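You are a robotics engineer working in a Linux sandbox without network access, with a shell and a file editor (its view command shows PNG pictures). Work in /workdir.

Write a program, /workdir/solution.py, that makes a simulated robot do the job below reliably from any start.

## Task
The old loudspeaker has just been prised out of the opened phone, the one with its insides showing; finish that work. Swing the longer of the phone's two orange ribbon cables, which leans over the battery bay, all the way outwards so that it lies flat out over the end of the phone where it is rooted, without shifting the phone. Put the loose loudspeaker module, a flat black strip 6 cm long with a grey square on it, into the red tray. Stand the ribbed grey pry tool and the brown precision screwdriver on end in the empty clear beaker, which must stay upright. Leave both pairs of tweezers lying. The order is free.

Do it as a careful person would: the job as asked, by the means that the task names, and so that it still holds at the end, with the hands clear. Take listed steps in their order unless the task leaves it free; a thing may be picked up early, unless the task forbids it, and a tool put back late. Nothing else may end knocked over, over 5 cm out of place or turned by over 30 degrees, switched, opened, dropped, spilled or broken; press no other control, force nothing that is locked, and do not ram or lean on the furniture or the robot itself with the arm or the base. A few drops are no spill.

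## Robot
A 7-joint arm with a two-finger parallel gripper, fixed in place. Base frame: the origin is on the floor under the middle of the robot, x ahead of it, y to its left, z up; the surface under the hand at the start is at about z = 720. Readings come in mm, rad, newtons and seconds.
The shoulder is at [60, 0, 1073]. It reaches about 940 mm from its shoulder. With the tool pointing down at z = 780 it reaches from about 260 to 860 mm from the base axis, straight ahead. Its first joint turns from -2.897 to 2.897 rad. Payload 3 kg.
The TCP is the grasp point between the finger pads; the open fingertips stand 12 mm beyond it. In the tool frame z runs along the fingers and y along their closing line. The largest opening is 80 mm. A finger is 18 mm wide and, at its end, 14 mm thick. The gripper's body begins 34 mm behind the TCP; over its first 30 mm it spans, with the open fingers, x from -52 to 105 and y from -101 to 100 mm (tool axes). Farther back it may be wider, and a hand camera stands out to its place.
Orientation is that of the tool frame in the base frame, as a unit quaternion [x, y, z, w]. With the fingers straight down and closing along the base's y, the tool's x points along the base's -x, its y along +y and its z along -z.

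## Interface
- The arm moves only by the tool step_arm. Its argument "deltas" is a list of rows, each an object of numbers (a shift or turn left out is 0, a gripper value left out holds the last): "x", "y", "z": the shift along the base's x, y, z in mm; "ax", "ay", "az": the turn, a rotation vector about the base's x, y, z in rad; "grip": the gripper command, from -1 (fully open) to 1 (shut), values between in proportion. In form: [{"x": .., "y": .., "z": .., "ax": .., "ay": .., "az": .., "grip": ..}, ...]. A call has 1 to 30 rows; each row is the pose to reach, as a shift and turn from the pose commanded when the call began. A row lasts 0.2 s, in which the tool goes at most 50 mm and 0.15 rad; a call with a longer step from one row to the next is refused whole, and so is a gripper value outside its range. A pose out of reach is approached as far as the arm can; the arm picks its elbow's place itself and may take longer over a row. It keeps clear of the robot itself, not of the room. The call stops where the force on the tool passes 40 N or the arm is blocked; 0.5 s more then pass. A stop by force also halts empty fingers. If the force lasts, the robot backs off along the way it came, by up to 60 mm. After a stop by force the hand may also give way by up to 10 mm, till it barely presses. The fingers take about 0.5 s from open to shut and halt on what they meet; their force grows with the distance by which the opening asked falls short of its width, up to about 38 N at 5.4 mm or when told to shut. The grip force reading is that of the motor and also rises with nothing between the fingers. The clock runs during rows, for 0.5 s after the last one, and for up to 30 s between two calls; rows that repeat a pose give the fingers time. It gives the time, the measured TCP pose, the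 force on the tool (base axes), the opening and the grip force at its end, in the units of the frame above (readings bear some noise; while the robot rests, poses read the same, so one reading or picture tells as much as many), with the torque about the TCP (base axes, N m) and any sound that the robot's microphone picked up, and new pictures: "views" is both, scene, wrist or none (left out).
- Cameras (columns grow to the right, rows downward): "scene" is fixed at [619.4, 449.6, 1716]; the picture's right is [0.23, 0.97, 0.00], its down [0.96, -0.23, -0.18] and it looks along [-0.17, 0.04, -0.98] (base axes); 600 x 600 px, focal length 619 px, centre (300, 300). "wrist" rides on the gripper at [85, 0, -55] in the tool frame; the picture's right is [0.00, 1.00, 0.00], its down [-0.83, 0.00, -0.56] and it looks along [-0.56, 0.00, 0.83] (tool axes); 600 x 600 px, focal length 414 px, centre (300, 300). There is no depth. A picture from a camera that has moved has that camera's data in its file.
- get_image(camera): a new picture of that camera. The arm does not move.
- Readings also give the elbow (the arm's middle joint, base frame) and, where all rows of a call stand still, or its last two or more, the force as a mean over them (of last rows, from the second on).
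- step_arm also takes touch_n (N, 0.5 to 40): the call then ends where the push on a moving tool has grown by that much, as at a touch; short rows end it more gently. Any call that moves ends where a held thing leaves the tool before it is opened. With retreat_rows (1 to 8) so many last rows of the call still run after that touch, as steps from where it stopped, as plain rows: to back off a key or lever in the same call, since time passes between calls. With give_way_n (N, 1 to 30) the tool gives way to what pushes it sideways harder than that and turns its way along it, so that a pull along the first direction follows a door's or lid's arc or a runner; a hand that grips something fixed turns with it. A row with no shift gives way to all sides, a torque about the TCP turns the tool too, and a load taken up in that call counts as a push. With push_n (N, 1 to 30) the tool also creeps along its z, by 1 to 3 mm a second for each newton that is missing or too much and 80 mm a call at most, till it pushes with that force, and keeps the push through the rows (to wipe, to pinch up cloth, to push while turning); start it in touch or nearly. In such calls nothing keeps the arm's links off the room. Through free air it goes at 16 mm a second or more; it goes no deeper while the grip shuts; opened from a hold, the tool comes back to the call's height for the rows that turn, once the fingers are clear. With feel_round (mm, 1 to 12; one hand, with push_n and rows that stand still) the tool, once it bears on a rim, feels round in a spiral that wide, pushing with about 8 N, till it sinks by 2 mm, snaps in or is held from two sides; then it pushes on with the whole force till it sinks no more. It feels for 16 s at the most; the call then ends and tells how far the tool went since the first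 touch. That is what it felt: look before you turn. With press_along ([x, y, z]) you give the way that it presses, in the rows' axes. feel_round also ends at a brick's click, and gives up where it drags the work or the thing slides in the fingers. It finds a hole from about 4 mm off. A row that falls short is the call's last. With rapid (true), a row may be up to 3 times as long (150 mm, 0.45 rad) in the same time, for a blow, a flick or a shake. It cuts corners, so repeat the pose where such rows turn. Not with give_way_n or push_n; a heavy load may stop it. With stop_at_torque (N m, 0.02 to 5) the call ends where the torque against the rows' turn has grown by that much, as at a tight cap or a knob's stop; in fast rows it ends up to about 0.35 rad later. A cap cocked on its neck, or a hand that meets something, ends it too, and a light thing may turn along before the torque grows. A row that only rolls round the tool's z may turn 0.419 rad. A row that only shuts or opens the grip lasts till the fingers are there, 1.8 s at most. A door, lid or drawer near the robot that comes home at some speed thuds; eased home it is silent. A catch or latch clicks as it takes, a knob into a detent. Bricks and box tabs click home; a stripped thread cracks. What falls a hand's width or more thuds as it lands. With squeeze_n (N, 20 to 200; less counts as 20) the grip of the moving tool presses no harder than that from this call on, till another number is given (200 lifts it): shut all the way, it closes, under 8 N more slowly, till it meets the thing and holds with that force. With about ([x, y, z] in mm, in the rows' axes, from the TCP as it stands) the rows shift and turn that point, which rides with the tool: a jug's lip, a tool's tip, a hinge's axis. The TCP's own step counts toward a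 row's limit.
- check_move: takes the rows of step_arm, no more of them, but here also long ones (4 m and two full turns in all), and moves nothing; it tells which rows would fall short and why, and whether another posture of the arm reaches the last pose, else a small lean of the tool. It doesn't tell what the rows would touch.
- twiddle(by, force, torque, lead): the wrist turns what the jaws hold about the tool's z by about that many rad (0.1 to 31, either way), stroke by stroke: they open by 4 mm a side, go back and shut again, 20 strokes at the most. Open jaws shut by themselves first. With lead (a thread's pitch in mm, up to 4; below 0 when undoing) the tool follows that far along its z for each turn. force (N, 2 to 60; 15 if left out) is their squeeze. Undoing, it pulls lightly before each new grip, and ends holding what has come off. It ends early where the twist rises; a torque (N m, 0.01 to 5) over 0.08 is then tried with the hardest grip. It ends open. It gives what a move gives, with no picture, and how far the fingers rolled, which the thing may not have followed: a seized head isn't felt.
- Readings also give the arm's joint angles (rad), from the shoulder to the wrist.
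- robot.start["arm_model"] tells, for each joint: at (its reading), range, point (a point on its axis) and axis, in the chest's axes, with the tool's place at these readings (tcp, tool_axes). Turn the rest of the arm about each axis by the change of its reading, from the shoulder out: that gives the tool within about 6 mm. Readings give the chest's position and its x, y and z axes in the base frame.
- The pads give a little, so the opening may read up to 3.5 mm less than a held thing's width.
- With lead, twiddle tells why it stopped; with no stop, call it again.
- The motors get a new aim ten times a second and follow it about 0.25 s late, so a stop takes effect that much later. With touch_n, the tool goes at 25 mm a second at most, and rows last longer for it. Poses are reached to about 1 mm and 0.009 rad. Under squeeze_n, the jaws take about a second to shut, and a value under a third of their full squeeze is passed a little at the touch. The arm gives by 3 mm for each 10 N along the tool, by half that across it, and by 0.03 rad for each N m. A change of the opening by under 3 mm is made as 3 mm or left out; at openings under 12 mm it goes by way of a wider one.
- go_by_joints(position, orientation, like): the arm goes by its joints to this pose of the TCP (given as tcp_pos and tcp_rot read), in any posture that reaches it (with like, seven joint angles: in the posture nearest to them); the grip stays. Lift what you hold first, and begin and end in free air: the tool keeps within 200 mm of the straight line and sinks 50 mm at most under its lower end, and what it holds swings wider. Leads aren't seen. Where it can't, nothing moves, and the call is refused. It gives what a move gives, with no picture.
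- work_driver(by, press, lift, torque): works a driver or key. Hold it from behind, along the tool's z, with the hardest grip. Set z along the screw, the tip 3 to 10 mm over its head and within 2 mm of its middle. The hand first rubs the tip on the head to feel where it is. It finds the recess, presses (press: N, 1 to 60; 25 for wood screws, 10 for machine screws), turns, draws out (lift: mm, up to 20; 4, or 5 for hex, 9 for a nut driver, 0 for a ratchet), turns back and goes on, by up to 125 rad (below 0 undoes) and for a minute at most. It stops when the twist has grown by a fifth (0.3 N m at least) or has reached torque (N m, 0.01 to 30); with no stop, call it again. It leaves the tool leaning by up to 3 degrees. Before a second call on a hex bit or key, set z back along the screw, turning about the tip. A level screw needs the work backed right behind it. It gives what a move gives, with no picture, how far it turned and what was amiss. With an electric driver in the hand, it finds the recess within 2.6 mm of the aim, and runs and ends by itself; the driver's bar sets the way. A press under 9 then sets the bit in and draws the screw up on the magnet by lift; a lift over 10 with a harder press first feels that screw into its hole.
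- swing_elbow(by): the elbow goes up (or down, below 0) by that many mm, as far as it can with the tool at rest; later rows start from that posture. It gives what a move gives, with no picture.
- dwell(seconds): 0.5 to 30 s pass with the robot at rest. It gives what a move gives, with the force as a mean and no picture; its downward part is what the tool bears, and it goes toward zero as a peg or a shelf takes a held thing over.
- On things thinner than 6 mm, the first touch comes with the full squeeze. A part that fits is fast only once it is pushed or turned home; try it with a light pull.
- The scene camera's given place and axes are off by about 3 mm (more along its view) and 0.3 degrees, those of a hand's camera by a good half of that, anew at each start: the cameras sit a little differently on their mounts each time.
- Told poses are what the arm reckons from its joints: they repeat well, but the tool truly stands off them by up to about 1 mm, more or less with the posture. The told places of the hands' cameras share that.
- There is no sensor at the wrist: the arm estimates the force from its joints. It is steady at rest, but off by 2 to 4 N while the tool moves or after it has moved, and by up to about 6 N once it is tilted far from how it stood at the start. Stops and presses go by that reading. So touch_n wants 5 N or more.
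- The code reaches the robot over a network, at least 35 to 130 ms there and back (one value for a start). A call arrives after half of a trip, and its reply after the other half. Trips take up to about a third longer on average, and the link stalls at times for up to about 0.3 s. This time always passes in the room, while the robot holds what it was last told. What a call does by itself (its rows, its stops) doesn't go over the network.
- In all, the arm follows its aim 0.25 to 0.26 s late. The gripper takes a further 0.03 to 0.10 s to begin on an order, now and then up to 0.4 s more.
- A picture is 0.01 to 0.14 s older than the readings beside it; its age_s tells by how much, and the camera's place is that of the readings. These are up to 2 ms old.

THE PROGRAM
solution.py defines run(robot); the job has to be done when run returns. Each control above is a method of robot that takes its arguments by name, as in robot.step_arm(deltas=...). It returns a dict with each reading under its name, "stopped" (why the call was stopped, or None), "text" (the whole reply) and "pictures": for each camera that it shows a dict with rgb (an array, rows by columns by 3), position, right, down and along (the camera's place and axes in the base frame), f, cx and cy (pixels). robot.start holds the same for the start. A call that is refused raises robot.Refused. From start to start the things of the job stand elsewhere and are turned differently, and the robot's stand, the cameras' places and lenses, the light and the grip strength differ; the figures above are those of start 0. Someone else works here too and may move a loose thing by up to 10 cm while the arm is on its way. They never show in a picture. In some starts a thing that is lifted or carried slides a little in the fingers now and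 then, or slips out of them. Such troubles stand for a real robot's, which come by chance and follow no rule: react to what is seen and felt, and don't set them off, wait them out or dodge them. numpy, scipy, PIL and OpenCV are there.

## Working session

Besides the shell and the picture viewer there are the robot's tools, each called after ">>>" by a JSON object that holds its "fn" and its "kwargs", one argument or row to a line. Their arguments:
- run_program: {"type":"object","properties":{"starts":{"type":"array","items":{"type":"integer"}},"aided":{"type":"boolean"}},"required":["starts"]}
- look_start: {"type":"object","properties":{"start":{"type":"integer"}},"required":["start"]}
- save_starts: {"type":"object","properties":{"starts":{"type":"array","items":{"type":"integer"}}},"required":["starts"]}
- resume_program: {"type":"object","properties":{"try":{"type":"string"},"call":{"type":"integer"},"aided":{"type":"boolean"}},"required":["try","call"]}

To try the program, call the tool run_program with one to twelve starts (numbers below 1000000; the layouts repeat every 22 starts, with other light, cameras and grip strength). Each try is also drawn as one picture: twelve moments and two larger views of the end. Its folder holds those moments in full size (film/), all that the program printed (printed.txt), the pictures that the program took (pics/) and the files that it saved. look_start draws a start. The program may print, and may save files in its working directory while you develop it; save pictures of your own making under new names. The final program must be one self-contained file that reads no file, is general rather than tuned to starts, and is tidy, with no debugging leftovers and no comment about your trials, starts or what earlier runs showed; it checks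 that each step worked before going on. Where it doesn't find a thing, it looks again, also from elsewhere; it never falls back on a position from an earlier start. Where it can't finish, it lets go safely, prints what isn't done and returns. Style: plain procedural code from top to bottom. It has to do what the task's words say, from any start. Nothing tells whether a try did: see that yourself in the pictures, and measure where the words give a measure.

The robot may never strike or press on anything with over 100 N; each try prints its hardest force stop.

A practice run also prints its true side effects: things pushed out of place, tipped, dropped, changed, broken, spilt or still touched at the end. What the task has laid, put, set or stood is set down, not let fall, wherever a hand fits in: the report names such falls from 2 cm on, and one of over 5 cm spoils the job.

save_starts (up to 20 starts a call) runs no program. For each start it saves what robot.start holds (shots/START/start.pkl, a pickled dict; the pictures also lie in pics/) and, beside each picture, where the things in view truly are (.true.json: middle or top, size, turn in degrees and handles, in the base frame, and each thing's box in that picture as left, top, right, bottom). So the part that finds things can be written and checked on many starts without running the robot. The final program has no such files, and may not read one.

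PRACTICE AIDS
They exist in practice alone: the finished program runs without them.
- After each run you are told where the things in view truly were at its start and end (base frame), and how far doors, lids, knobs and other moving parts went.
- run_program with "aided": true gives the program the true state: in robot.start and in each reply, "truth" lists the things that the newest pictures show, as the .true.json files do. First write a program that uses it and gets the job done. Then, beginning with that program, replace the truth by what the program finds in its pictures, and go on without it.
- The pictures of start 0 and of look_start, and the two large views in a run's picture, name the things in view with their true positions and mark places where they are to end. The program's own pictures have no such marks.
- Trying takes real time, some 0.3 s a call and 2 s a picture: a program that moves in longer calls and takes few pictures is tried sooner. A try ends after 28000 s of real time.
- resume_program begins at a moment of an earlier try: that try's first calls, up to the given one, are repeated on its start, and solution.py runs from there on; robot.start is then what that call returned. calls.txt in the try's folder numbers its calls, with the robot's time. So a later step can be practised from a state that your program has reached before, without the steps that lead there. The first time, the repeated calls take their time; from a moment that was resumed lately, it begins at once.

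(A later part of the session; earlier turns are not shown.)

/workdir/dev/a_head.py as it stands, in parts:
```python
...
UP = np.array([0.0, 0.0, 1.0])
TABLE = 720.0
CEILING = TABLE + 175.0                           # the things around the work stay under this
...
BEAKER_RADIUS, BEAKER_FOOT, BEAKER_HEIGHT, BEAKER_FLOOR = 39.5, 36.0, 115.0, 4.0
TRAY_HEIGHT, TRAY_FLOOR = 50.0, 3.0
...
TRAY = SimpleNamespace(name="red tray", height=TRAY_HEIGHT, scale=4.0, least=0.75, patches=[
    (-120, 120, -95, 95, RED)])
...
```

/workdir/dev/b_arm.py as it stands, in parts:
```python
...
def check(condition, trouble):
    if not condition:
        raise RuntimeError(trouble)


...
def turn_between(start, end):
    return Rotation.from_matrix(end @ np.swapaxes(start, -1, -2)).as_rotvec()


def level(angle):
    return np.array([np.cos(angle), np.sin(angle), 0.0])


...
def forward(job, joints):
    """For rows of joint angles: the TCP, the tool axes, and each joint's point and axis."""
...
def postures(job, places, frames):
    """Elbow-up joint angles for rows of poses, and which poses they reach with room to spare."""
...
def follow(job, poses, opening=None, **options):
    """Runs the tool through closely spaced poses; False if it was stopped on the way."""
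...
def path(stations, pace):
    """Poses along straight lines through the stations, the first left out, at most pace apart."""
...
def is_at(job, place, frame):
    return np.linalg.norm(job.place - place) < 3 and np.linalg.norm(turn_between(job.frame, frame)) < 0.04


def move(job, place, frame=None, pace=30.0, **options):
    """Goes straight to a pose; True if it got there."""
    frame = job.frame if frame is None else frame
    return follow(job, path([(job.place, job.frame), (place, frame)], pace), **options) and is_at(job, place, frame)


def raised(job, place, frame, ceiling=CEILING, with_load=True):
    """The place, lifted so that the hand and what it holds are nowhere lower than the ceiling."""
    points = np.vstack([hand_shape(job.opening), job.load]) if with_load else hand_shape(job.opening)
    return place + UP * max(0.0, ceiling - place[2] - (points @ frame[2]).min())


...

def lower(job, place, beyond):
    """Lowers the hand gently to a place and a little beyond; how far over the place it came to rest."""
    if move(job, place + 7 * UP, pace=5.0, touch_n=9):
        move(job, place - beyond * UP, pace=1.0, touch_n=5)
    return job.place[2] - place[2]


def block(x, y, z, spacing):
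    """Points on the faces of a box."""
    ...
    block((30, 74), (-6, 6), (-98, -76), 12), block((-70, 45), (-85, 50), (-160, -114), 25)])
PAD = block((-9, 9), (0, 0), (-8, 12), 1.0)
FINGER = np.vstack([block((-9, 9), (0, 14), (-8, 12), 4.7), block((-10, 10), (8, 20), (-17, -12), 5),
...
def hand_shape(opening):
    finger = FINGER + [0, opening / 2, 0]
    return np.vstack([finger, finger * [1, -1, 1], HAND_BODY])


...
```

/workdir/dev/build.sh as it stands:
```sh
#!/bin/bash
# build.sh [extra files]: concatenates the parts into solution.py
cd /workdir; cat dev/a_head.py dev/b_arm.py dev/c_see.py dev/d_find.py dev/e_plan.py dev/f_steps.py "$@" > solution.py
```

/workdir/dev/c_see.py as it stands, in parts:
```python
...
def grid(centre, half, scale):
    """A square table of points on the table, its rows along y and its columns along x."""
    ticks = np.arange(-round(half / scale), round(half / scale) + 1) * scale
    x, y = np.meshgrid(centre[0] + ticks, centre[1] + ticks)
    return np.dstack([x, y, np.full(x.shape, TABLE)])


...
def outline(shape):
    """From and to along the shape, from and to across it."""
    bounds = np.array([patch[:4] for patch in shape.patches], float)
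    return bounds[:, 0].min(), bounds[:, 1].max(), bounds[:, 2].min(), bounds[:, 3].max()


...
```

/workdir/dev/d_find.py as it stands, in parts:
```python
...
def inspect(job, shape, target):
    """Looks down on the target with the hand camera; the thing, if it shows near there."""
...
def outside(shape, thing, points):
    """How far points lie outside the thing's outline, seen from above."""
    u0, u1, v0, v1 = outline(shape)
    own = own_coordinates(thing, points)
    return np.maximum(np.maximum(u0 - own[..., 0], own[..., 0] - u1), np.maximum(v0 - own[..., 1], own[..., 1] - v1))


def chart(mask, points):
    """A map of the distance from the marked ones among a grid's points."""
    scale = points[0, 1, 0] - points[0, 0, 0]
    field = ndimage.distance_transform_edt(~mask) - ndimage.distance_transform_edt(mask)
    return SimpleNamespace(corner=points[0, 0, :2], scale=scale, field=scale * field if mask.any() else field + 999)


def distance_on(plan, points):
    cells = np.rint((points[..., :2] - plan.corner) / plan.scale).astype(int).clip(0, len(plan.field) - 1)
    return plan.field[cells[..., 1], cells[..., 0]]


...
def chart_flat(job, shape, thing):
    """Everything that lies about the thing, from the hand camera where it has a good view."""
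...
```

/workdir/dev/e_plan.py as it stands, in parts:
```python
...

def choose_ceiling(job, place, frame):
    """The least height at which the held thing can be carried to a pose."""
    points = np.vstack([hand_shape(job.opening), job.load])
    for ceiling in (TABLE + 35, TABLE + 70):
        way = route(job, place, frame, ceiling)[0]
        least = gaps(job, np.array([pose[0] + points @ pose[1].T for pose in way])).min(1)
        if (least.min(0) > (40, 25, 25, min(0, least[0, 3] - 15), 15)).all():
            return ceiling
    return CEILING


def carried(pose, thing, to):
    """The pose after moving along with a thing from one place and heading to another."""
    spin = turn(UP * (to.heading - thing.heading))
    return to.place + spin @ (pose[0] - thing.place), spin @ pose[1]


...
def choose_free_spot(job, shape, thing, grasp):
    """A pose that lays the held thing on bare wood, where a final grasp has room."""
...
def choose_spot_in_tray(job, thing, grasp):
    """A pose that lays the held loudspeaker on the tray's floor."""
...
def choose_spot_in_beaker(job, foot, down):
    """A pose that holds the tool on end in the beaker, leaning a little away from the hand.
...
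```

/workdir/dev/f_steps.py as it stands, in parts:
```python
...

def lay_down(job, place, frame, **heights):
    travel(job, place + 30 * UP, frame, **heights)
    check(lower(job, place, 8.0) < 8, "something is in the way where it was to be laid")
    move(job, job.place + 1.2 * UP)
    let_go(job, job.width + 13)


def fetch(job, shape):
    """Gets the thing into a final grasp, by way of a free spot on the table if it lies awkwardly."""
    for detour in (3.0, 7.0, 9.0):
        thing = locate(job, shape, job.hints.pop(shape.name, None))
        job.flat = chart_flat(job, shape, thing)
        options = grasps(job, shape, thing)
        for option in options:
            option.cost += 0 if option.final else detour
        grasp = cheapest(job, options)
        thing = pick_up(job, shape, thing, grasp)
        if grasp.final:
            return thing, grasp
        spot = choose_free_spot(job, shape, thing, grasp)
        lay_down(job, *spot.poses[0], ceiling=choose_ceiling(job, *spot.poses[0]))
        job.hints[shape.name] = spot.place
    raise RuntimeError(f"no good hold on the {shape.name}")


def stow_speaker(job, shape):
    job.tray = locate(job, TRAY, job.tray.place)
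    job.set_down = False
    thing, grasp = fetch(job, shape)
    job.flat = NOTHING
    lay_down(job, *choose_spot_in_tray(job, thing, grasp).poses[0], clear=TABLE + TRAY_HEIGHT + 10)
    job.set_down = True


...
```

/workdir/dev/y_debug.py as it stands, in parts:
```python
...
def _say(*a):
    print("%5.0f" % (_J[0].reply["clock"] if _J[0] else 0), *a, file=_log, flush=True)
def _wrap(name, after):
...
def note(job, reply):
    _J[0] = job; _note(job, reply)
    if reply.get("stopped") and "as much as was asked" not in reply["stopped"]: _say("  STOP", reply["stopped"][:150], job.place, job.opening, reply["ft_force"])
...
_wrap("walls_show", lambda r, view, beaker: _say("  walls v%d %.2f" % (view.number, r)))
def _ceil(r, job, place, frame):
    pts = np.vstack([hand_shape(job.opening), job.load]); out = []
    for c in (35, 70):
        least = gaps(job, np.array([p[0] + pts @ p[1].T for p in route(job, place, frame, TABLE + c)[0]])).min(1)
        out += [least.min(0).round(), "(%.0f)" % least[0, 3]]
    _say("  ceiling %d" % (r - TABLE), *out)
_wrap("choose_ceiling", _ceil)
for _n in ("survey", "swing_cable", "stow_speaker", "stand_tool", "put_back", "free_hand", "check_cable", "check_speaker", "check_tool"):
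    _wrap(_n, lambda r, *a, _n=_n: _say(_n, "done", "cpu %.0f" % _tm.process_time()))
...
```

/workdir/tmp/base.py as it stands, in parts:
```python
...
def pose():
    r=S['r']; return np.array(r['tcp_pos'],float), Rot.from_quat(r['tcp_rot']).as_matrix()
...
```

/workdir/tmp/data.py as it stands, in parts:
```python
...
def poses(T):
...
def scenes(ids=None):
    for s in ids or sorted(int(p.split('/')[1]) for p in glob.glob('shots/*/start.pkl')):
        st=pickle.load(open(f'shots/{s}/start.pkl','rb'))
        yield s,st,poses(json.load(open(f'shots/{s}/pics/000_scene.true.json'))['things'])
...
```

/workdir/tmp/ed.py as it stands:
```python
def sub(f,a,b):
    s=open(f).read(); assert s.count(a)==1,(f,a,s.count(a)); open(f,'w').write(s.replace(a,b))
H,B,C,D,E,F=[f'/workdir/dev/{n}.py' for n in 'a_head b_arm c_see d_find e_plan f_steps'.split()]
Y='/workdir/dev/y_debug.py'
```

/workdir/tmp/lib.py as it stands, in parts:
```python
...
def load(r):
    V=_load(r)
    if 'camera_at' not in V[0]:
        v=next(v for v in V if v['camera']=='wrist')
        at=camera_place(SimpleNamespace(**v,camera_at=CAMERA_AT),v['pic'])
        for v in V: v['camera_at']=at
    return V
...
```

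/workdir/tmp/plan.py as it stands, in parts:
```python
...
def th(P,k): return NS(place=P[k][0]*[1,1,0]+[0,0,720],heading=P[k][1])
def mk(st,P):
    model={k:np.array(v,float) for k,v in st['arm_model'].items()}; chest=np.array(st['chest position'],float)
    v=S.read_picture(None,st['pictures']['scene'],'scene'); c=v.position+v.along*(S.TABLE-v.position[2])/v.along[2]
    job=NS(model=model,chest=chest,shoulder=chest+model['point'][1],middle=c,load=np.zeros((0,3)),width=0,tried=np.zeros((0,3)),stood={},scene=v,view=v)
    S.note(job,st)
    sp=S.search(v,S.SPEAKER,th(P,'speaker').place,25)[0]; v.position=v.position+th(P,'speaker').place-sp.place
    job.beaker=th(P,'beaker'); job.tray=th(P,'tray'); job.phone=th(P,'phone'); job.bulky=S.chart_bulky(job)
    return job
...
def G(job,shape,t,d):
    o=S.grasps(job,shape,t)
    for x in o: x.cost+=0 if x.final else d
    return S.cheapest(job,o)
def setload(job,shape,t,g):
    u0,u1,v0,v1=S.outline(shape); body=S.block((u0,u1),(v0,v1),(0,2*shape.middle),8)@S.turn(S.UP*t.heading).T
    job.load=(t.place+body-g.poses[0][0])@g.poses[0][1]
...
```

>>> {"fn": "run_program", "kwargs": {
  "starts": [40,41,46,51],
  "aided": true
}}

```text
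start 40: the program ran to its end; ended at 159 s after 96 calls; force stops 0; side effects: none; picture: runs/026_start40/film.png
truly, at the start (base frame, mm): wide orange flat cable middle [521.0, 450.0, 734.0], turned to 158.0 degrees (shut 0.0, open 180.0); old loudspeaker module middle [637.0, 500.0, 722.0], turned -90.0 degrees; red job tray middle [771.0, 325.0, 745.0], turned 93.0 degrees; ribbed pry tool middle [501.0, 685.0, 724.0], turned 171.0 degrees; clear water beaker middle [695.0, 588.0, 778.0], turned -165.0 degrees; precision screwdriver middle [539.0, 644.0, 726.0], turned -37.0 degrees
truly, at the end (base frame, mm): old loudspeaker module middle [773.0, 328.0, 726.0], turned -177.0 degrees; red job tray middle [771.0, 325.0, 745.0], turned 93.0 degrees; ribbed pry tool middle [501.0, 685.0, 724.0], turned 171.0 degrees; clear water beaker middle [695.0, 588.0, 778.0], turned -165.0 degrees; precision screwdriver middle [539.0, 644.0, 726.0], turned -37.0 degrees; ports drawer middle [699.0, 117.0, 839.0], slid to 0.0 (shut 0.0, open 105.0); brackets drawer middle [699.0, 117.0, 788.0], slid to 0.0 (shut 0.0, open 105.0); old phone battery pull tab middle [587.0, 306.0, 722.0], turned to -9.0 degrees (shut -9.0, open 180.0); old phone battery lead middle [580.0, 385.0, 723.0], turned to -0.1 degrees (shut -10.0, open 170.0); teal phone middle [885.0, 490.0, 724.0], turned -94.0 degrees; old phone battery middle [558.0, 334.0, 722.0], turned -136.0 degrees; scrap drawer middle [699.0, 117.0, 737.0], slid to 0.0 (shut 0.0, open 105.0); cameras drawer middle [699.0, 30.0, 839.0], slid to 0.0 (shut 0.0, open 105.0); wide cable plug middle [524.0, 503.0, 764.0], turned to -11.0 degrees (shut -25.0, open 1.0); small steel bracket middle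 [592.0, 520.0, 720.0], turned -90.0 degrees; wide cable middle middle [523.0, 478.0, 747.0], turned to -7.1 degrees (shut -25.0, open 1.0)
truly, parts that move: wide orange flat cable turns from 0 (shut) to 180 (open) degrees: 158 at the start, 158 to 158 on the way, 158 at the end; old phone battery pull tab turns from -9 (shut) to 180 (open) degrees: -9 at the start, -9 to -9 on the way, -9 at the end; short brown flat cable turns from 0 (shut) to 100 (open) degrees: -0 at the start, -0 to -0 on the way, -0 at the end; ports drawer slides from 0 (shut) to 105 (open) mm: 0 at the start, 0 to 0 on the way, 0 at the end; wide cable middle turns from -25 (shut) to 1 (open) degrees: -7.1 at the start, -7.1 to -7.1 on the way, -7.1 at the end; wide cable plug turns from -25 (shut) to 1 (open) degrees: -11 at the start, -11 to -11 on the way, -11 at the end; brackets drawer slides from 0 (shut) to 105 (open) mm: 0 at the start, 0 to 0 on the way, 0 at the end; cameras drawer slides from 0 (shut) to 105 (open) mm: 0 at the start, 0 to 0 on the way, 0 at the end
stow_speaker: it slipped out of the fingers
check_speaker: the loudspeaker has not been set down
All done.

start 41: the program ran to its end; ended at 115 s after 78 calls; force stops 0; side effects: none; picture: runs/026_start41/film.png
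truly, at the start (base frame, mm): wide orange flat cable middle [471.0, 350.0, 734.0], turned to 158.0 degrees (shut 0.0, open 180.0); old loudspeaker module middle [587.0, 400.0, 722.0], turned -90.0 degrees; red job tray middle [810.0, 219.0, 745.0], turned -101.0 degrees; ribbed pry tool middle [451.0, 585.0, 724.0], turned 171.0 degrees; clear water beaker middle [676.0, 446.0, 778.0], turned 156.0 degrees; precision screwdriver middle [488.0, 544.0, 726.0], turned -37.0 degrees; small parts cabinet middle [645.0, -70.0, 798.0], turned 90.0 degrees; old phone battery pull tab middle [536.0, 206.0, 722.0], turned to -9.0 degrees (shut -9.0, open 180.0); old phone battery middle [508.0, 234.0, 722.0], turned -136.0 degrees
truly, at the end (base frame, mm): wide orange flat cable middle [471.0, 350.0, 734.0], turned to 158.0 degrees (shut 0.0, open 180.0); old loudspeaker module middle [804.0, 194.0, 726.0], turned -11.0 degrees; red job tray middle [810.0, 219.0, 745.0], turned -101.0 degrees; ribbed pry tool middle [451.0, 585.0, 724.0], turned 171.0 degrees; clear water beaker middle [676.0, 446.0, 778.0], turned 156.0 degrees; precision screwdriver middle [488.0, 544.0, 726.0], turned -37.0 degrees; teal phone middle [835.0, 390.0, 724.0], turned -94.0 degrees; brackets drawer middle [649.0, 17.0, 788.0], slid to 0.0 (shut 0.0, open 105.0); new phone battery lead middle [1029.0, 253.0, 723.0], turned to -0.2 degrees (shut -10.0, open 170.0); scrap drawer middle [649.0, 17.0, 737.0], slid to 0.0 (shut 0.0, open 105.0); red phone middle [835.0, 500.0, 724.0], turned -82.0 degrees; new phone battery middle [1050.0, 202.0, 722.0], turned -90.0 degrees; old phone battery pull tab middle [536.0, 206.0, 722.0], turned to -9.0 degrees (shut -9.0, open 180.0); old phone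 battery lead middle [530.0, 285.0, 723.0], turned to -0.1 degrees (shut -10.0, open 170.0); front camera module middle [530.0, 356.0, 722.0], turned -57.0 degrees; old phone battery middle [508.0, 234.0, 722.0], turned -136.0 degrees
truly, parts that move: wide orange flat cable turns from 0 (shut) to 180 (open) degrees: 158 at the start, 158 to 158 on the way, 158 at the end; old phone battery pull tab turns from -9 (shut) to 180 (open) degrees: -9 at the start, -9 to -9 on the way, -9 at the end; short brown flat cable turns from 0 (shut) to 100 (open) degrees: -0 at the start, -0 to -0 on the way, -0 at the end; wide cable middle turns from -25 (shut) to 1 (open) degrees: -7.1 at the start, -7.1 to -7.1 on the way, -7.1 at the end; wide cable plug turns from -25 (shut) to 1 (open) degrees: -11 at the start, -11 to -11 on the way, -11 at the end; old phone battery lead turns from -10 (shut) to 170 (open) degrees: -0.1 at the start, -0.1 to -0.1 on the way, -0.1 at the end; fine tweezer leaf turns from 0 (shut) to 8 (open) degrees: 8.2 at the start, 8.2 to 8.2 on the way, 8.2 at the end; swivel cap turns from 0 (shut) to 360 (open) degrees: 0 at the start, 0 to 0 on the way, 0 at the end
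All done.

start 46: the program ran to its end; ended at 268 s after 151 calls; force stops 0; side effects: speaker was dropped, not set down; old loudspeaker module was let fall 12 cm into its place; picture: runs/026_start46/film.png
truly, at the start (base frame, mm): wide orange flat cable middle [421.0, 350.0, 734.0], turned to 158.0 degrees (shut 0.0, open 180.0); old loudspeaker module middle [537.0, 400.0, 722.0], turned -90.0 degrees; red job tray middle [818.0, 195.0, 745.0], turned 175.0 degrees; ribbed pry tool middle [401.0, 585.0, 724.0], turned 171.0 degrees; clear water beaker middle [643.0, 481.0, 778.0], turned -167.0 degrees; precision screwdriver middle [438.0, 544.0, 726.0], turned -37.0 degrees
truly, at the end (base frame, mm): wide orange flat cable middle [421.0, 350.0, 734.0], turned to 158.0 degrees (shut 0.0, open 180.0); old loudspeaker module middle [792.0, 199.0, 726.0], turned -95.0 degrees; red job tray middle [819.0, 195.0, 745.0], turned 175.0 degrees; ribbed pry tool middle [401.0, 585.0, 724.0], turned 171.0 degrees; clear water beaker middle [643.0, 481.0, 778.0], turned -167.0 degrees; precision screwdriver middle [438.0, 544.0, 726.0], turned -37.0 degrees; new phone battery lead middle [979.0, 253.0, 723.0], turned to -0.2 degrees (shut -10.0, open 170.0); new phone battery middle [1000.0, 202.0, 722.0], turned -90.0 degrees; new phone battery pull tab middle [1040.0, 203.0, 722.0], turned to -9.0 degrees (shut -9.0, open 180.0); teal phone middle [785.0, 390.0, 724.0], turned -94.0 degrees; ports drawer middle [599.0, 17.0, 839.0], slid to 0.0 (shut 0.0, open 105.0); white back cover middle [1000.0, 400.0, 722.0], turned -90.0 degrees; brackets drawer middle [599.0, 17.0, 788.0], slid to 0.0 (shut 0.0, open 105.0); cameras drawer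 middle [599.0, -70.0, 839.0], slid to 0.0 (shut 0.0, open 105.0); red phone middle [785.0, 500.0, 724.0], turned -82.0 degrees; scrap drawer middle [599.0, 17.0, 737.0], slid to 0.0 (shut 0.0, open 105.0)
truly, parts that move: wide orange flat cable turns from 0 (shut) to 180 (open) degrees: 158 at the start, 158 to 158 on the way, 158 at the end; short brown flat cable turns from 0 (shut) to 100 (open) degrees: -0 at the start, -0 to -0 on the way, -0 at the end; old phone battery pull tab turns from -9 (shut) to 180 (open) degrees: -9 at the start, -9 to -9 on the way, -9 at the end; wide cable middle turns from -25 (shut) to 1 (open) degrees: -7.1 at the start, -7.1 to -7.1 on the way, -7.1 at the end; wide cable plug turns from -25 (shut) to 1 (open) degrees: -11 at the start, -11 to -11 on the way, -11 at the end; ports drawer slides from 0 (shut) to 105 (open) mm: 0 at the start, 0 to 0 on the way, 0 at the end; cameras drawer slides from 0 (shut) to 105 (open) mm: 0 at the start, 0 to 0 on the way, 0 at the end; swivel cap turns from 0 (shut) to 360 (open) degrees: 0 at the start, 0 to 0 on the way, 0 at the end
stow_speaker: it slipped out of the fingers
check_speaker: the loudspeaker has not been set down
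stow_speaker: it slipped out of the fingers
check_speaker: the loudspeaker has not been set down
stow_speaker: it slipped out of the fingers
check_speaker: the loudspeaker has not been set down
All done.

start 51: the program ran to its end; ended at 111 s after 78 calls; force stops 0; side effects: none; picture: runs/026_start51/film.png
truly, at the start (base frame, mm): wide orange flat cable middle [371.0, 400.0, 734.0], turned to 158.0 degrees (shut 0.0, open 180.0); old loudspeaker module middle [487.0, 450.0, 722.0], turned -90.0 degrees; red job tray middle [782.0, 188.0, 745.0], turned 93.0 degrees; ribbed pry tool middle [351.0, 635.0, 724.0], turned 171.0 degrees; clear water beaker middle [585.0, 491.0, 778.0], turned 61.0 degrees; precision screwdriver middle [389.0, 594.0, 726.0], turned -37.0 degrees; wide cable plug middle [374.0, 453.0, 764.0], turned to -11.0 degrees (shut -25.0, open 1.0); wide cable middle middle [373.0, 428.0, 747.0], turned to -7.1 degrees (shut -25.0, open 1.0); short brown flat cable middle [321.0, 406.0, 723.0], turned to -0.0 degrees (shut 0.0, open 100.0); opened phone middle [346.0, 433.0, 724.0], turned -92.0 degrees; old phone battery lead middle [430.0, 335.0, 723.0], turned to -0.1 degrees (shut -10.0, open 170.0); front camera module middle [430.0, 406.0, 722.0], turned -57.0 degrees; old phone battery middle [408.0, 284.0, 722.0], turned -136.0 degrees; small steel bracket middle [442.0, 470.0, 720.0], turned -90.0 degrees; old phone battery pull tab middle [437.0, 256.0, 722.0], turned to -9.0 degrees (shut -9.0, open 180.0); fine tweezer leaf middle [335.0, 568.0, 724.0], turned to 8.2 degrees (shut 0.0, open 8.0)
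truly, at the end (base frame, mm): wide orange flat cable middle [371.0, 400.0, 734.0], turned to 158.0 degrees (shut 0.0, open 180.0); old loudspeaker module middle [783.0, 189.0, 726.0], turned -147.0 degrees; red job tray middle [783.0, 188.0, 745.0], turned 93.0 degrees; ribbed pry tool middle [351.0, 635.0, 724.0], turned 171.0 degrees; clear water beaker middle [585.0, 491.0, 778.0], turned 61.0 degrees; precision screwdriver middle [389.0, 594.0, 726.0], turned -37.0 degrees; ports drawer middle [549.0, 67.0, 839.0], slid to 0.0 (shut 0.0, open 105.0); new phone battery middle [950.0, 252.0, 722.0], turned -90.0 degrees; brackets drawer middle [549.0, 67.0, 788.0], slid to 0.0 (shut 0.0, open 105.0); new phone battery lead middle [929.0, 303.0, 723.0], turned to -0.2 degrees (shut -10.0, open 170.0); cameras drawer middle [549.0, -20.0, 839.0], slid to 0.0 (shut 0.0, open 105.0); new phone battery pull tab middle [990.0, 253.0, 722.0], turned to -9.0 degrees (shut -9.0, open 180.0); trays drawer middle [549.0, -20.0, 788.0], slid to 0.0 (shut 0.0, open 105.0); scrap drawer middle [549.0, 67.0, 737.0], slid to 0.0 (shut 0.0, open 105.0); small parts cabinet middle [545.0, -20.0, 798.0], turned 90.0 degrees; teal phone middle [735.0, 440.0, 724.0], turned -94.0 degrees
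truly, parts that move: wide orange flat cable turns from 0 (shut) to 180 (open) degrees: 158 at the start, 158 to 158 on the way, 158 at the end; wide cable plug turns from -25 (shut) to 1 (open) degrees: -11 at the start, -11 to -11 on the way, -11 at the end; wide cable middle turns from -25 (shut) to 1 (open) degrees: -7.1 at the start, -7.1 to -7.1 on the way, -7.1 at the end; short brown flat cable turns from 0 (shut) to 100 (open) degrees: -0 at the start, -0 to -0 on the way, -0 at the end; old phone battery lead turns from -10 (shut) to 170 (open) degrees: -0.1 at the start, -0.1 to -0.1 on the way, -0.1 at the end; old phone battery pull tab turns from -9 (shut) to 180 (open) degrees: -9 at the start, -9 to -9 on the way, -9 at the end; fine tweezer leaf turns from 0 (shut) to 8 (open) degrees: 8.2 at the start, 8.2 to 8.2 on the way, 8.2 at the end; ports drawer slides from 0 (shut) to 105 (open) mm: 0 at the start, 0 to 0 on the way, 0 at the end
All done.
```

```bash
cd /workdir; for s in 40 41 46 51; do echo == $s; grep -E "CYCLE|STOP|grip 0.0|lower|truth old" runs/026_start$s/log.txt | cut -c1-250; done
```

```text
== 40
   45   lower 0.6 touch [-0.3, 0.0, 2.9]
   46   grip 0.0 -> 20.2 27.8
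   48   STOP stopped in row 3: the held thing left the tool; the commanded pose is now the measured one [612.9 499.9 807.1] 0.0 [0.1, 0.6, -0.9]
   48   CYCLE
   56     truth old loudspeaker module ([633.0, 517.0, 722.0], 81.0, 180, None) [720.0, 723.0]
   90   lower 0.6 touch [-0.7, -1.0, 1.6]
   91   grip 0.0 -> 20.2 28.0
  134   CYCLE -11/179 -11/179 -11/179 -10/179 -14/175 -13/175 -13/175 -14/175 -13/175 -13/175 -14/175 -13/175 -14/175 -13/175 -14/174 -13/175 -14/174 -14/175 -13/175 -13/174 -13/175 -13/175 -13/175 -13/174
  148   lower 0.9 touch [0.0, 0.1, 1.3]
  155     truth old loudspeaker module ([773.0, 328.0, 726.0], -177.0, 180, None) [724.0, 727.0]
== 41
   42   lower 0.1 touch [-1.1, 1.0, 0.1]
   44   grip 0.0 -> 19.6 45.0
   89   CYCLE -11/1 -12/1 -12/1 -11/1 -12/1 -11/1 -11/1 -11/1 -11/0 -10/1 -12/1 -11/1 -12/1 -12/1 -11/1 -11/1 -11/0 -11/1 -12/1 -11/1 -12/1 -11/1 -12/1 -11/1
  103   lower 0.9 touch [-1.6, 0.7, -1.0]
  110     truth old loudspeaker module ([804.0, 194.0, 726.0], -11.0, 0, None) [724.0, 727.0]
== 46
   41   lower 0.3 touch [-1.2, 0.1, 1.7]
   42   grip 0.0 -> 19.8 29.6
   46   STOP stopped in row 4: the held thing left the tool; the commanded pose is now the measured one [537.1 399.2 862.7] 0.0 [-0.1, 0.4, -0.5]
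   46   CYCLE -9/0
   52     truth old loudspeaker module ([536.0, 407.0, 722.0], -73.0, 0, None) [720.0, 723.0]
   88   lower 0.4 touch [0.6, 1.0, 1.8]
   89   grip 0.0 -> 19.8 30.1
  132   CYCLE -10/1 -10/1 -12/0 -12/0 -12/1 -12/0 -12/0 -12/0 -12/1 -12/1 -12/0 -12/0 -12/1 -12/0 -12/0 -12/0 -12/0 -12/0 -12/1 -12/0 -12/0 -12/0 -12/0 -12/1
  142   STOP stopped in row 5: the held thing left the tool; the commanded pose is now the measured one [816.7 194.9 741.9] 0.0 [-0.9, -0.9, 0.9]
  142   ! lower it slipped out of the fingers
  151     truth old loudspeaker module ([817.0, 195.0, 726.0], -67.0, 0, None) [724.0, 727.0]
  187   lower 1.4 touch [-0.5, -1.0, 0.2]
  188   grip 0.0 -> 19.8 29.8
  202   STOP stopped in row 5: the held thing left the tool; the commanded pose is now the measured one [810.2 192.  910.5] 0.0 [-0.4, 1.1, 0.0]
  202   CYCLE -10/0 -11/0 -10/1 -10/1 -11/1 -10/0 -10/0
  243   lower 1.2 touch [-1.5, -0.5, 1.2]
  245   grip 0.0 -> 20.1 30.0
  258   lower 0.2 touch [-0.5, 0.4, 2.6]
  264     truth old loudspeaker module ([792.0, 199.0, 726.0], -95.0, 0, None) [724.0, 727.0]
== 51
   41   lower 0.6 touch [-0.9, 0.4, 0.4]
   42   grip 0.0 -> 19.7 41.7
   86   CYCLE -10/2 -11/2 -12/1 -11/2 -11/2 -11/1 -11/1 -11/2 -10/1 -11/2 -11/2 -11/1 -11/2 -11/2 -11/1 -10/2 -11/2 -11/2 -12/1 -11/2 -11/1 -11/2 -11/1 -11/2
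   99   lower 2.1 touch [-0.3, -0.2, 0.9]
  106     truth old loudspeaker module ([783.0, 189.0, 726.0], -147.0, 0, None) [724.0, 727.0]
```

```bash
cd /workdir; cp -r dev tmp/dev_before_skyline; python3 - <<'EOF'
import sys,re; sys.path.insert(0,'tmp')
from ed import *
s=open(B).read()
a=s.index("def raised("); b=s.index("def lower(")
s=s[:a]+'''def skyline(job, points):
    """The height that is safe over each point. The beaker gets a wide berth, as someone may have moved it."""
    beaker = np.linalg.norm((points - job.beaker.place)[:, :2], axis=1) < BEAKER_RADIUS + 75
    bulky = distance_on(job.bulky, points) < 20
    unproven = np.linalg.norm((points - job.origin[0])[:, :2], axis=1) > 170
    rim = np.abs(outside(TRAY, job.tray, points) + 4) < 16
    return np.select([beaker | bulky & unproven, bulky, rim], [CEILING, TABLE + 88, TABLE + TRAY_HEIGHT + 10], TABLE + 35)


def raised(job, place, frame, low=False):
    """The place, lifted till the hand and what it holds are over the ceiling, or if low, over the skyline."""
    points = place + np.vstack([hand_shape(job.opening), WRIST, job.load]) @ frame.T
    return place + UP * max(0.0, ((skyline(job, points) if low else CEILING) - points[:, 2]).max())


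def route(job, place, frame):
    """Poses from above the hand to above a pose, the way the joints would go, and the joint angles at the end.

    A held thing is kept as low as may be, so that it can't fall far.
    """
    low = job.width > 0
    ends = [(at if low else raised(job, at, axes), axes) for at, axes in ((job.place, job.frame), (place, frame))]
    goal = postures(job, ends[1][0][None], frame[None])[0][0]
    count = int(np.abs(goal - job.joints).max() / 0.2) + 2
    between = list(zip(*forward(job, np.linspace(job.joints, goal, count))[:2]))[1:-1]
    way = ends[:1] + path([ends[0], *between, ends[1]], 24.0 if low else 38.0)
    lifts = ndimage.maximum_filter1d([raised(job, *pose, low)[2] - pose[0][2] for pose in way], 3 if low else 1)
    return [(at + lift * UP, axes) for (at, axes), lift in zip(way, lifts)], goal


def travel(job, place, frame, opening=None):
    """Goes up, over the bench and gently down to a pose."""
    start = raised(job, job.place, job.frame, job.width > 0)
    if start[2] > job.place[2] + 2:
        move(job, start)
        check(job.place[2] > start[2] - 20, "the hand could not rise")
    way, goal = route(job, place, frame)
    follow(job, path([(job.place, job.frame), *way[way[0][0][2] < job.place[2] + 5:]], 45.0), opening)
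    if not is_at(job, *way[-1]) or (not job.width and np.abs(job.joints - goal).max() > 0.7):
        move(job, raised(job, job.place, job.frame) + 35 * UP)
        note(job, job.robot.go_by_joints(position=(raised(job, place, frame) + 35 * UP).tolist(), like=goal.tolist(),
                                         orientation=Rotation.from_matrix(frame).as_quat().tolist()))
        move(job, *way[-1])
    check(is_at(job, place, frame) or move(job, place, frame, pace=5.0, touch_n=12), "the hand did not get to its place")


'''+s[b:]
s=s.replace('''PAD = block(''','''WRIST = block((-105, 105), (-105, 105), (-207, -207), 53)
PAD = block(''')
open(B,'w').write(s)
s=open(E).read()
a=s.index("def choose_ceiling("); b=s.index("def carried(")
s=s[:a]+s[b:]
open(E,'w').write(s)
sub(F,'''def lay_down(job, place, frame, **heights):
    travel(job, place + 30 * UP, frame, **heights)''','''def lay_down(job, place, frame):
    travel(job, place + 30 * UP, frame)''')
sub(F,", ceiling=choose_ceiling(job, *spot.poses[0]))",")")
sub(F,", clear=TABLE + TRAY_HEIGHT + 10)",")")
s=open(Y).read()
a=s.index("def _ceil("); b=s.index("for _n in")
s=s[:a]+'''def _route(r, job, place, frame):
    if job.width: _say("  route", *["%.0f" % ((p + job.load @ f.T)[:, 2].min() - TABLE) for p, f in r[0]])
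_wrap("route", _route)
'''+s[b:]
open(Y,'w').write(s)
EOF
cat tmp/plan.py; cat tmp/pl.sh; cat tmp/sum.sh
```

```text
import sys,time; sys.path.insert(0,'tmp'); sys.path.insert(0,'.')
from data import *
import solution as S, cv2
from types import SimpleNamespace as NS
np.set_printoptions(precision=0,suppress=True,linewidth=200)
def th(P,k): return NS(place=P[k][0]*[1,1,0]+[0,0,720],heading=P[k][1])
def mk(st,P):
    model={k:np.array(v,float) for k,v in st['arm_model'].items()}; chest=np.array(st['chest position'],float)
    v=S.read_picture(None,st['pictures']['scene'],'scene'); c=v.position+v.along*(S.TABLE-v.position[2])/v.along[2]
    job=NS(model=model,chest=chest,shoulder=chest+model['point'][1],middle=c,load=np.zeros((0,3)),width=0,tried=np.zeros((0,3)),stood={},scene=v,view=v)
    S.note(job,st)
    sp=S.search(v,S.SPEAKER,th(P,'speaker').place,25)[0]; v.position=v.position+th(P,'speaker').place-sp.place
    job.beaker=th(P,'beaker'); job.tray=th(P,'tray'); job.phone=th(P,'phone'); job.bulky=S.chart_bulky(job)
    return job
def desc(o,t):
    p,f=o.poses[0]; a=S.level(t.heading)
    return 'c%.1f o%.0f u%.0f fw%.2f roll%.2f cam%+d %s g%s'%(o.total,o.opening,(p-t.place)@a,np.arcsin(f[:,2]@a),f[2,1],np.sign(f[:,0]@a+1e-2),'F' if o.final else 'relay',np.minimum(o.least,99)[[0,1,2,4]])
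def G(job,shape,t,d):
    o=S.grasps(job,shape,t)
    for x in o: x.cost+=0 if x.final else d
    return S.cheapest(job,o)
def setload(job,shape,t,g):
    u0,u1,v0,v1=S.outline(shape); body=S.block((u0,u1),(v0,v1),(0,2*shape.middle),8)@S.turn(S.UP*t.heading).T
    job.load=(t.place+body-g.poses[0][0])@g.poses[0][1]
if __name__=='__main__':
  for s,st,P in scenes(eval(sys.argv[1])):
    t0=time.time(); job=mk(st,P); out=[]
    C=S.cheapest; last=[None]
    def ch(*a,**k): last[0]=C(*a,**k); return last[0]
    S.cheapest=ch
    try:
        ph=th(P,'phone'); job.flat=S.chart_flat(job,S.PHONE,ph); S.choose_sweep(job,ph); o=last[0]
        out.append('cable c%.1f %s g%s'%(o.total,np.round(o.hand,1).tolist(),np.minimum(o.least,99)[[0,1,2,4]]))
    except RuntimeError as e: out.append('cable FAIL')
    taken=np.zeros((0,3)); gone=[]
    for k,shape in (('speaker',S.SPEAKER),('driver',S.DRIVER),('pry',S.PRY)):
      try:
        t=th(P,k); job.load=np.zeros((0,3)); job.flat=S.chart_flat(job,shape,t)
        pts=S.grid(t.place,390,1.5); m=job.flat.field<0
        for sh,tt in gone: m&=S.outside(sh,tt,pts)>(4 if sh is S.SPEAKER else 1.5)
        job.flat=S.chart(m,pts); gone.append((shape,t))
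        g=G(job,shape,t,3); out.append(k[:3]+' '+desc(g,t)); setload(job,shape,t,g)
        if not g.final:
            o=S.choose_free_spot(job,shape,t,g); d=S.turn_between(g.poses[0][1],o.poses[0][1])[2]
            out.append('  spot c%.1f d%s tw%.1f'%(o.total,S.own_coordinates(th(P,'pry'),o.place)[:2],d))
            t=NS(place=o.place,heading=t.heading+d); job.load=np.zeros((0,3)); g=G(job,shape,t,7); out.append('  '+desc(g,t)); setload(job,shape,t,g)
        job.flat=S.NOTHING
        if k=='speaker': o=S.choose_spot_in_tray(job,t,g); out.append('tray c%.1f g%.0f'%(o.total,o.least[1]))
        else:
            p,f=g.poses[0]; down=S.level(t.heading)@f; foot=(t.place+shape.middle*S.UP-p)@f+S.outline(shape)[1]*down
            o=S.choose_spot_in_beaker(job,foot,down); a=-(o.poses[0][1]@down); a[2]=0; job.stood[k]=np.outer(np.arange(-12,33,4),a/np.linalg.norm(a))
            out.append('in c%.1f drop%d tilt%.2f g%.0f'%(o.total,o.drop,np.arccos(-o.poses[0][1][2,2]),o.least[0]))
      except RuntimeError as e: out.append(k+' FAIL')
    S.cheapest=C
    print(s,' | '.join(out),'%.0fs'%(time.time()-t0),flush=True)
cd /workdir; python3 tmp/plan.py "$1[0::2]" > tmp/o1 2>&1 & python3 tmp/plan.py "$1[1::2]" > tmp/o2 2>&1; wait; sort -n tmp/o1 tmp/o2 | sed -E 's/ g\[[^]]*\]//g; s/ (o|u|roll|cam|tw|tilt)[-+0-9.]+//g; s/ +/ /g; s/ \|//g' | cut -c1-300
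#!/bin/bash
# sum.sh RUN : troubles and key numbers per start
cd /workdir/runs
for d in $(ls -d $1_start* | sort -V); do
  echo "== $d t=$(tail -1 $d/log.txt | awk '{print $1}') $(grep -c go_by $d/log.txt)gj low[$(grep ' lower' $d/log.txt | awk '{printf "%s ", $3}')] stand[$(grep ' standing' $d/log.txt | sed -E 's/.*standing (.).* v[0-9]+ ([0-9.]+).*/\1\2/' | tr '\n' ' ')] ceil[$(grep "  ceiling" $d/log.txt | awk '{printf "%s ", $3}')] walls[$(grep "  walls" $d/log.txt | awk '{printf "%s ", $4}')] snd[$(grep '  sound' $d/log.txt | sed -E 's/.* v[0-9]+ ([0-9.]+).*/\1/' | tr '\n' ' ')] cab[$(grep '  cable' $d/log.txt | awk '{printf "%s/%s ", $3,$5}')] $(grep -h -E 'All done|Not done' $d/printed.txt)"
  grep -E "  ! |STOP|Error|DROP" $d/log.txt | grep -v "! check_\|! lower\|! confirm" | sed -E "s/stopped in row [0-9]+: //; s/; the commanded pose is now the measured one//" | cut -c1-130
done
```

```bash
cd /workdir; python3 - <<'EOF'
import sys,re; sys.path.insert(0,'tmp')
from ed import *
s=open(B).read()
a=s.index("    low = job.width > 0\n"); b=s.index("    if not is_at(job, *way[-1])")
s=s[:a]+'''    goal = postures(job, (place if job.width else raised(job, place, frame))[None], frame[None])[0][0]
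    count = int(np.abs(goal - job.joints).max() / 0.2) + 2
    between = list(zip(*forward(job, np.linspace(job.joints, goal, count))[:2]))[1:-1]
    way = [(job.place, job.frame), *between, (place, frame)]
    if not job.width:
        return [(raised(job, at, axes), axes) for at, axes in way], goal
    way = way[:1] + path(way, 24.0)
    lifts = ndimage.maximum_filter1d([raised(job, at, axes, low=True)[2] - at[2] for at, axes in way], 3)
    return [(at + lift * UP, axes) for (at, axes), lift in zip(way, lifts)], goal


def travel(job, place, frame, opening=None):
    """Goes up, over the bench and gently down to a pose."""
    way, goal = route(job, place, frame)
    if way[0][0][2] > job.place[2] + 2:
        move(job, *way[0])
        check(job.place[2] > way[0][0][2] - 20, "the hand could not rise")
    follow(job, path([(job.place, job.frame), *way[1:]], 38.0), opening)
'''+s[b:]
open(B,'w').write(s)
EOF
cat > tmp/routes.py <<'EOF'
import sys; sys.path.insert(0,'tmp')
from plan import *
def R(job,shape,t,g,to,up):
    job.place,job.frame=g.poses[-1][0]+25*S.UP,g.poses[-1][1]; job.origin=g.poses[-1]; job.width=job.opening=g.width
    job.joints=S.postures(job,job.place[None],job.frame[None])[0][0]
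    way,goal=S.route(job,to[0]+up*S.UP,to[1]); way=S.path([(job.place,job.frame),*way],38.)
    h=np.array([(p+job.load@f.T)[:,2].min()-720 for p,f in way]); end=way[-1][0][2]-to[0][2]-up
    ok=S.postures(job,np.array([p for p,f in way]),np.array([f for p,f in way]))[1]
    job.width=0
    return '%s[%s] slow%.0f%s'%(shape.name[:3],''.join(str(min(9,int(x/20))) for x in h),end,'' if ok.all() else ' UNREACH')
for s,st,P in scenes(eval(sys.argv[1])):
    job=mk(st,P); out=[]; gone=[]
    for k,shape in (('speaker',S.SPEAKER),('driver',S.DRIVER),('pry',S.PRY)):
      try:
        t=th(P,k); job.load=np.zeros((0,3)); job.flat=S.chart_flat(job,shape,t)
        pts=S.grid(t.place,390,1.5); m=job.flat.field<0
        for sh,tt in gone: m&=S.outside(sh,tt,pts)>(4 if sh is S.SPEAKER else 1.5)
        job.flat=S.chart(m,pts); gone.append((shape,t))
        g=G(job,shape,t,3); setload(job,shape,t,g)
        if not g.final:
            o=S.choose_free_spot(job,shape,t,g); d=S.turn_between(g.poses[0][1],o.poses[0][1])[2]
            out.append('r'+R(job,shape,t,g,o.poses[0],30))
            t=NS(place=o.place,heading=t.heading+d); job.load=np.zeros((0,3)); g=G(job,shape,t,7); setload(job,shape,t,g)
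        job.flat=S.NOTHING; job.frame=g.poses[0][1]
        if k=='speaker': o=S.choose_spot_in_tray(job,t,g); out.append(('END ' if g.width>40 else '')+R(job,shape,t,g,o.poses[0],30))
        else:
            p,f=g.poses[0]; down=S.level(t.heading)@f; foot=(t.place+shape.middle*S.UP-p)@f+S.outline(shape)[1]*down
            o=S.choose_spot_in_beaker(job,foot,down); a=-(o.poses[0][1]@down); a[2]=0; job.stood[k]=np.outer(np.arange(-12,33,4),a/np.linalg.norm(a))
            out.append(R(job,shape,t,g,o.poses[0],45))
      except RuntimeError as e: out.append(k+' FAIL')
    print(s,' '.join(out),flush=True)
EOF
dev/build.sh; python3 tmp/routes.py "range(0,22,2)" > tmp/o1 2>&1 & python3 tmp/routes.py "range(1,22,2)" > tmp/o2 2>&1; wait; sort -n tmp/o1 tmp/o2
```

```text
0 END lou[3568888876444431] slow6 rscr[244421111111111] slow6 scr[1222223555566655555455677888999] slow127 rpry[2443111111111111111] slow6 pry[11122222455666555443344467888999] slow142
1 lou[3568888766665311] slow3 rscr[356888765555432333333333321111] slow6 scr[2455554445555555468899999] slow125 rpry[24444432111111111] slow7 pry[11111111111112333455455688888999] slow133
2 lou[35688888888887666433111] slow3 rscr[23555555555] slow84 scr[246777777777777888899999] slow129 rpry[244457888887555] slow89 pry[246776665554445678899999] slow141
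3 lou[3568888888888876555555] slow77 rscr[245554311111111111] slow6 scr[1222222355555555555455677888999] slow128 rpry[24431111111111111111] slow6 pry[2444443111233443333334456788999] slow143
4 lou[3568888888887666665] slow86 rscr[245553111111] slow6 scr[122224577777666556678888999] slow126 rpry[24443111111111111] slow6 pry[111123466677766654555568889999] slow140
5 rlou[3568888888753111111] slow6 lou[1111112334444443111] slow3 rscr[3568888888877666655555555555555555555311111111111111111111111111111111111111111] slow6 scr[22222345666555688888888888888888888889899999999999999999999] slow126 rpry[3568888888764431111111] slow5 pry[244567887777766677888999999] slow143
6 END lou[3568888765543111] slow3 rscr[24555531111111111] slow7 scr[1222234555555555445567888999] slow127 rpry[24555531111111111111] slow6 pry[1111222223333333332234457889999] slow139
7 lou[35688888888888765554333311] slow3 rscr[24555555555] slow84 scr[2467788877788888999999] slow129 rpry[244444442111111111111111] slow6 pry[34456666666555445788888999] slow132
8 lou[356888888888887766664333111] slow3 rscr[235555555] slow87 scr[2467888877777888889999] slow131 rpry[2444323578888887666] slow93 pry[2457777777666566788899999] slow139
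9 lou[3568888888766433333331] slow3 rscr[35688755555311] slow6 scr[2466665556678899999] slow130 rpry[355544443111111111111] slow6 pry[24444312222355666555443444567889999] slow141
10 lou[35688888877666642233333111] slow3 rscr[2355578888888] slow145 scr[356888888888888888899999] slow129 rpry[244431111111111111111] slow6 pry[244444555322222223345444333356788999] slow140
11 lou[2457888888888888887643313566] slow104 rscr[245553111111] slow6 scr[1222245666666555445567889999] slow125 rpry[2444322111111111111] slow6 pry[12223445666665544333234567889999] slow137
12 lou[3568888887666643111] slow3 rscr[245531111111] slow6 scr[1112235666655554455667889999] slow126 rpry[24443211111111111] slow6 pry[122223566555544333234567889999] slow131
13 lou[24578888888888888777777] slow117 rscr[24555531111344443111111111111111111111111134455555555] slow78 scr[2222213455554688999999] slow125 rpry[244311111111111] slow7 pry[2444566665444445567889999] slow145
14 lou[356888888888888888754332111] slow2 rscr[2455544311111111111] slow7 scr[34444456676666566778899999] slow126 rpry[244311111111111111] slow7 pry[244444556667666555555678899999] slow132
15 END lou[11123333111] slow3 rscr[13455557888] slow146 scr[3568888888888888888888888888999] slow124 rpry[24444311111] slow5 pry[24677655444333457889999999] slow138
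16 lou[35688888888888886666642111111] slow3 rscr[2455788888888888] slow146 scr[35688888888888888899999] slow127 rpry[2444311111111111111] slow6 pry[244455323466677666554445678899999] slow140
17 lou[356888888887666643321] slow3 rscr[2355311111111111] slow6 scr[11112222245555554445567888999] slow127 rpry[24432222221111111] slow6 pry[111122222222222333222344567889999] slow139
18 lou[3568888888766555311] slow3 rscr[3568875553111111111] slow6 scr[11113555455666667888888899] slow123 rpry[24444356666555555543111111111111111111111111111111111] slow7 pry[2221221112235789888888888888888889999999999] slow138
19 lou[3568888888888887666664311111] slow3 rscr[245553111111] slow6 scr[122224577776665555678888999] slow126 rpry[2444322211111111111] slow6 pry[1111356888888765544344467889999] slow140
20 lou[11111111112222233321] slow4 rscr[11134444431] slow6 scr[22355544457889999999] slow128 rpry[2443111111111111111] slow7 pry[111135678888888888888888999999] slow143
21 lou[356888888888888888876655431134555322] slow14 rscr[245554311111111111] slow6 scr[122222334444455445667888999] slow127 rpry[2443111111111111111] slow7 pry[1122222233322223323445667889999] slow139
```

```bash
cd /workdir; cat > tmp/routes2.py <<'EOF'
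import sys; sys.path.insert(0,'tmp')
from plan import *
import inspect
src=inspect.getsource(S.skyline); rng=np.random.default_rng(0)
def hits(job,way,B):
    pts=np.vstack([p+np.vstack([S.hand_shape(job.opening),job.load])@f.T for p,f in way]); pts=pts[pts[:,2]<720+117][::3]
    return np.array([(np.linalg.norm(pts[:,:2]-b[:2],axis=1)<40).any() for b in B])
for s,st,P in scenes(eval(sys.argv[1])):
    job=mk(st,P); shape=S.SPEAKER; t=th(P,'speaker'); job.flat=S.chart_flat(job,shape,t)
    g=G(job,shape,t,3); setload(job,shape,t,g)
    if not g.final: continue
    B=np.array([job.beaker.place+rng.uniform(50,100)*S.level(rng.uniform(0,6.3)) for _ in range(400)])
    B=B[(S.distance_on(job.flat,B)>22)&(S.outside(S.TRAY,job.tray,B)>40)&(S.outside(shape,t,B)>40)]
    job.flat=S.NOTHING; job.frame=g.poses[0][1]; to=S.choose_spot_in_tray(job,t,g).poses[0]
    job.place,job.frame=g.poses[-1][0]+25*S.UP,g.poses[-1][1]; job.origin=g.poses[-1]; job.width=job.opening=g.width
    job.joints=S.postures(job,job.place[None],job.frame[None])[0][0]
    at=hits(job,[g.poses[0]],B); out=[]
    for berth in (15,45):
        exec(src.replace('+ 75','+ %d'%berth),S.__dict__)
        way,goal=S.route(job,to[0]+30*S.UP,to[1]); way=S.path([(job.place,job.frame),*way],38.)
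        h=np.array([(p+job.load@f.T)[:,2].min()-720 for p,f in way])
        out.append('%-28s hit %.2f'%(''.join(str(min(9,int(x/20))) for x in h),(hits(job,way,B)&~at).mean()))
    print(s,'n%d grasp-hit %.2f'%(len(B),at.mean()),*out,flush=True)
EOF
python3 tmp/routes2.py "range(0,22,2)" > tmp/o1 2>&1 & python3 tmp/routes2.py "range(1,22,2)" > tmp/o2 2>&1; wait; sort -n tmp/o1 tmp/o2
```

```text
0 n247 grasp-hit 0.46 2466444433111                hit 0.00 3568887644443111             hit 0.00
1 n215 grasp-hit 0.13 24666664333111               hit 0.10 3568876666643111             hit 0.04
2 n260 grasp-hit 0.37 235666666666643333111        hit 0.07 24677888887766664333111      hit 0.00
3 n236 grasp-hit 0.18 234666666666433333111        hit 0.29 35688888877766655553111      hit 0.16
4 n250 grasp-hit 0.30 2356666666653333331          hit 0.20 35688888876665554331         hit 0.10
6 n240 grasp-hit 0.40 3443223333111                hit 0.00 3568876554333111             hit 0.00
7 n251 grasp-hit 0.30 24567888876664311223333311   hit 0.25 35688888888876654223333311   hit 0.00
8 n234 grasp-hit 0.39 2356677776666643333333111    hit 0.25 356888888888776666433333111  hit 0.08
9 n234 grasp-hit 0.33 24666666643322333331         hit 0.09 356888877664332333331        hit 0.00
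10 n256 grasp-hit 0.33 2356666664311112233333111    hit 0.23 2466666666654312233333111    hit 0.03
11 n192 grasp-hit 0.30 111222222223333313566        hit 0.04 2457888888888887543333313566 hit 0.04
12 n255 grasp-hit 0.31 222333333333111              hit 0.05 246666666664333111           hit 0.01
13 n116 grasp-hit 0.09 24578888888877777777777      hit 0.00 24578888888888777777777      hit 0.00
14 n209 grasp-hit 0.16 222222333333333331111        hit 0.14 35688888888888754333331111   hit 0.07
15 n227 grasp-hit 0.00 11123333111                  hit 0.00 11123333111                  hit 0.00
16 n243 grasp-hit 0.27 2455667776666666433332111111 hit 0.32 35688888888887666664332111111 hit 0.14
17 n245 grasp-hit 0.40 2356666666642233321          hit 0.10 2466666666665433321          hit 0.00
18 n239 grasp-hit 0.13 246666666433333311           hit 0.11 3568877666643333311          hit 0.03
19 n220 grasp-hit 0.30 2456666666666664331111111    hit 0.12 3568888888888666666431111111 hit 0.05
20 n243 grasp-hit 0.00 11111111112222233321         hit 0.00 11111111112222233321         hit 0.00
21 n221 grasp-hit 0.19 3456888876666664223333331134555322 hit 0.15 35688888888888866666433331134555322 hit 0.04
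```

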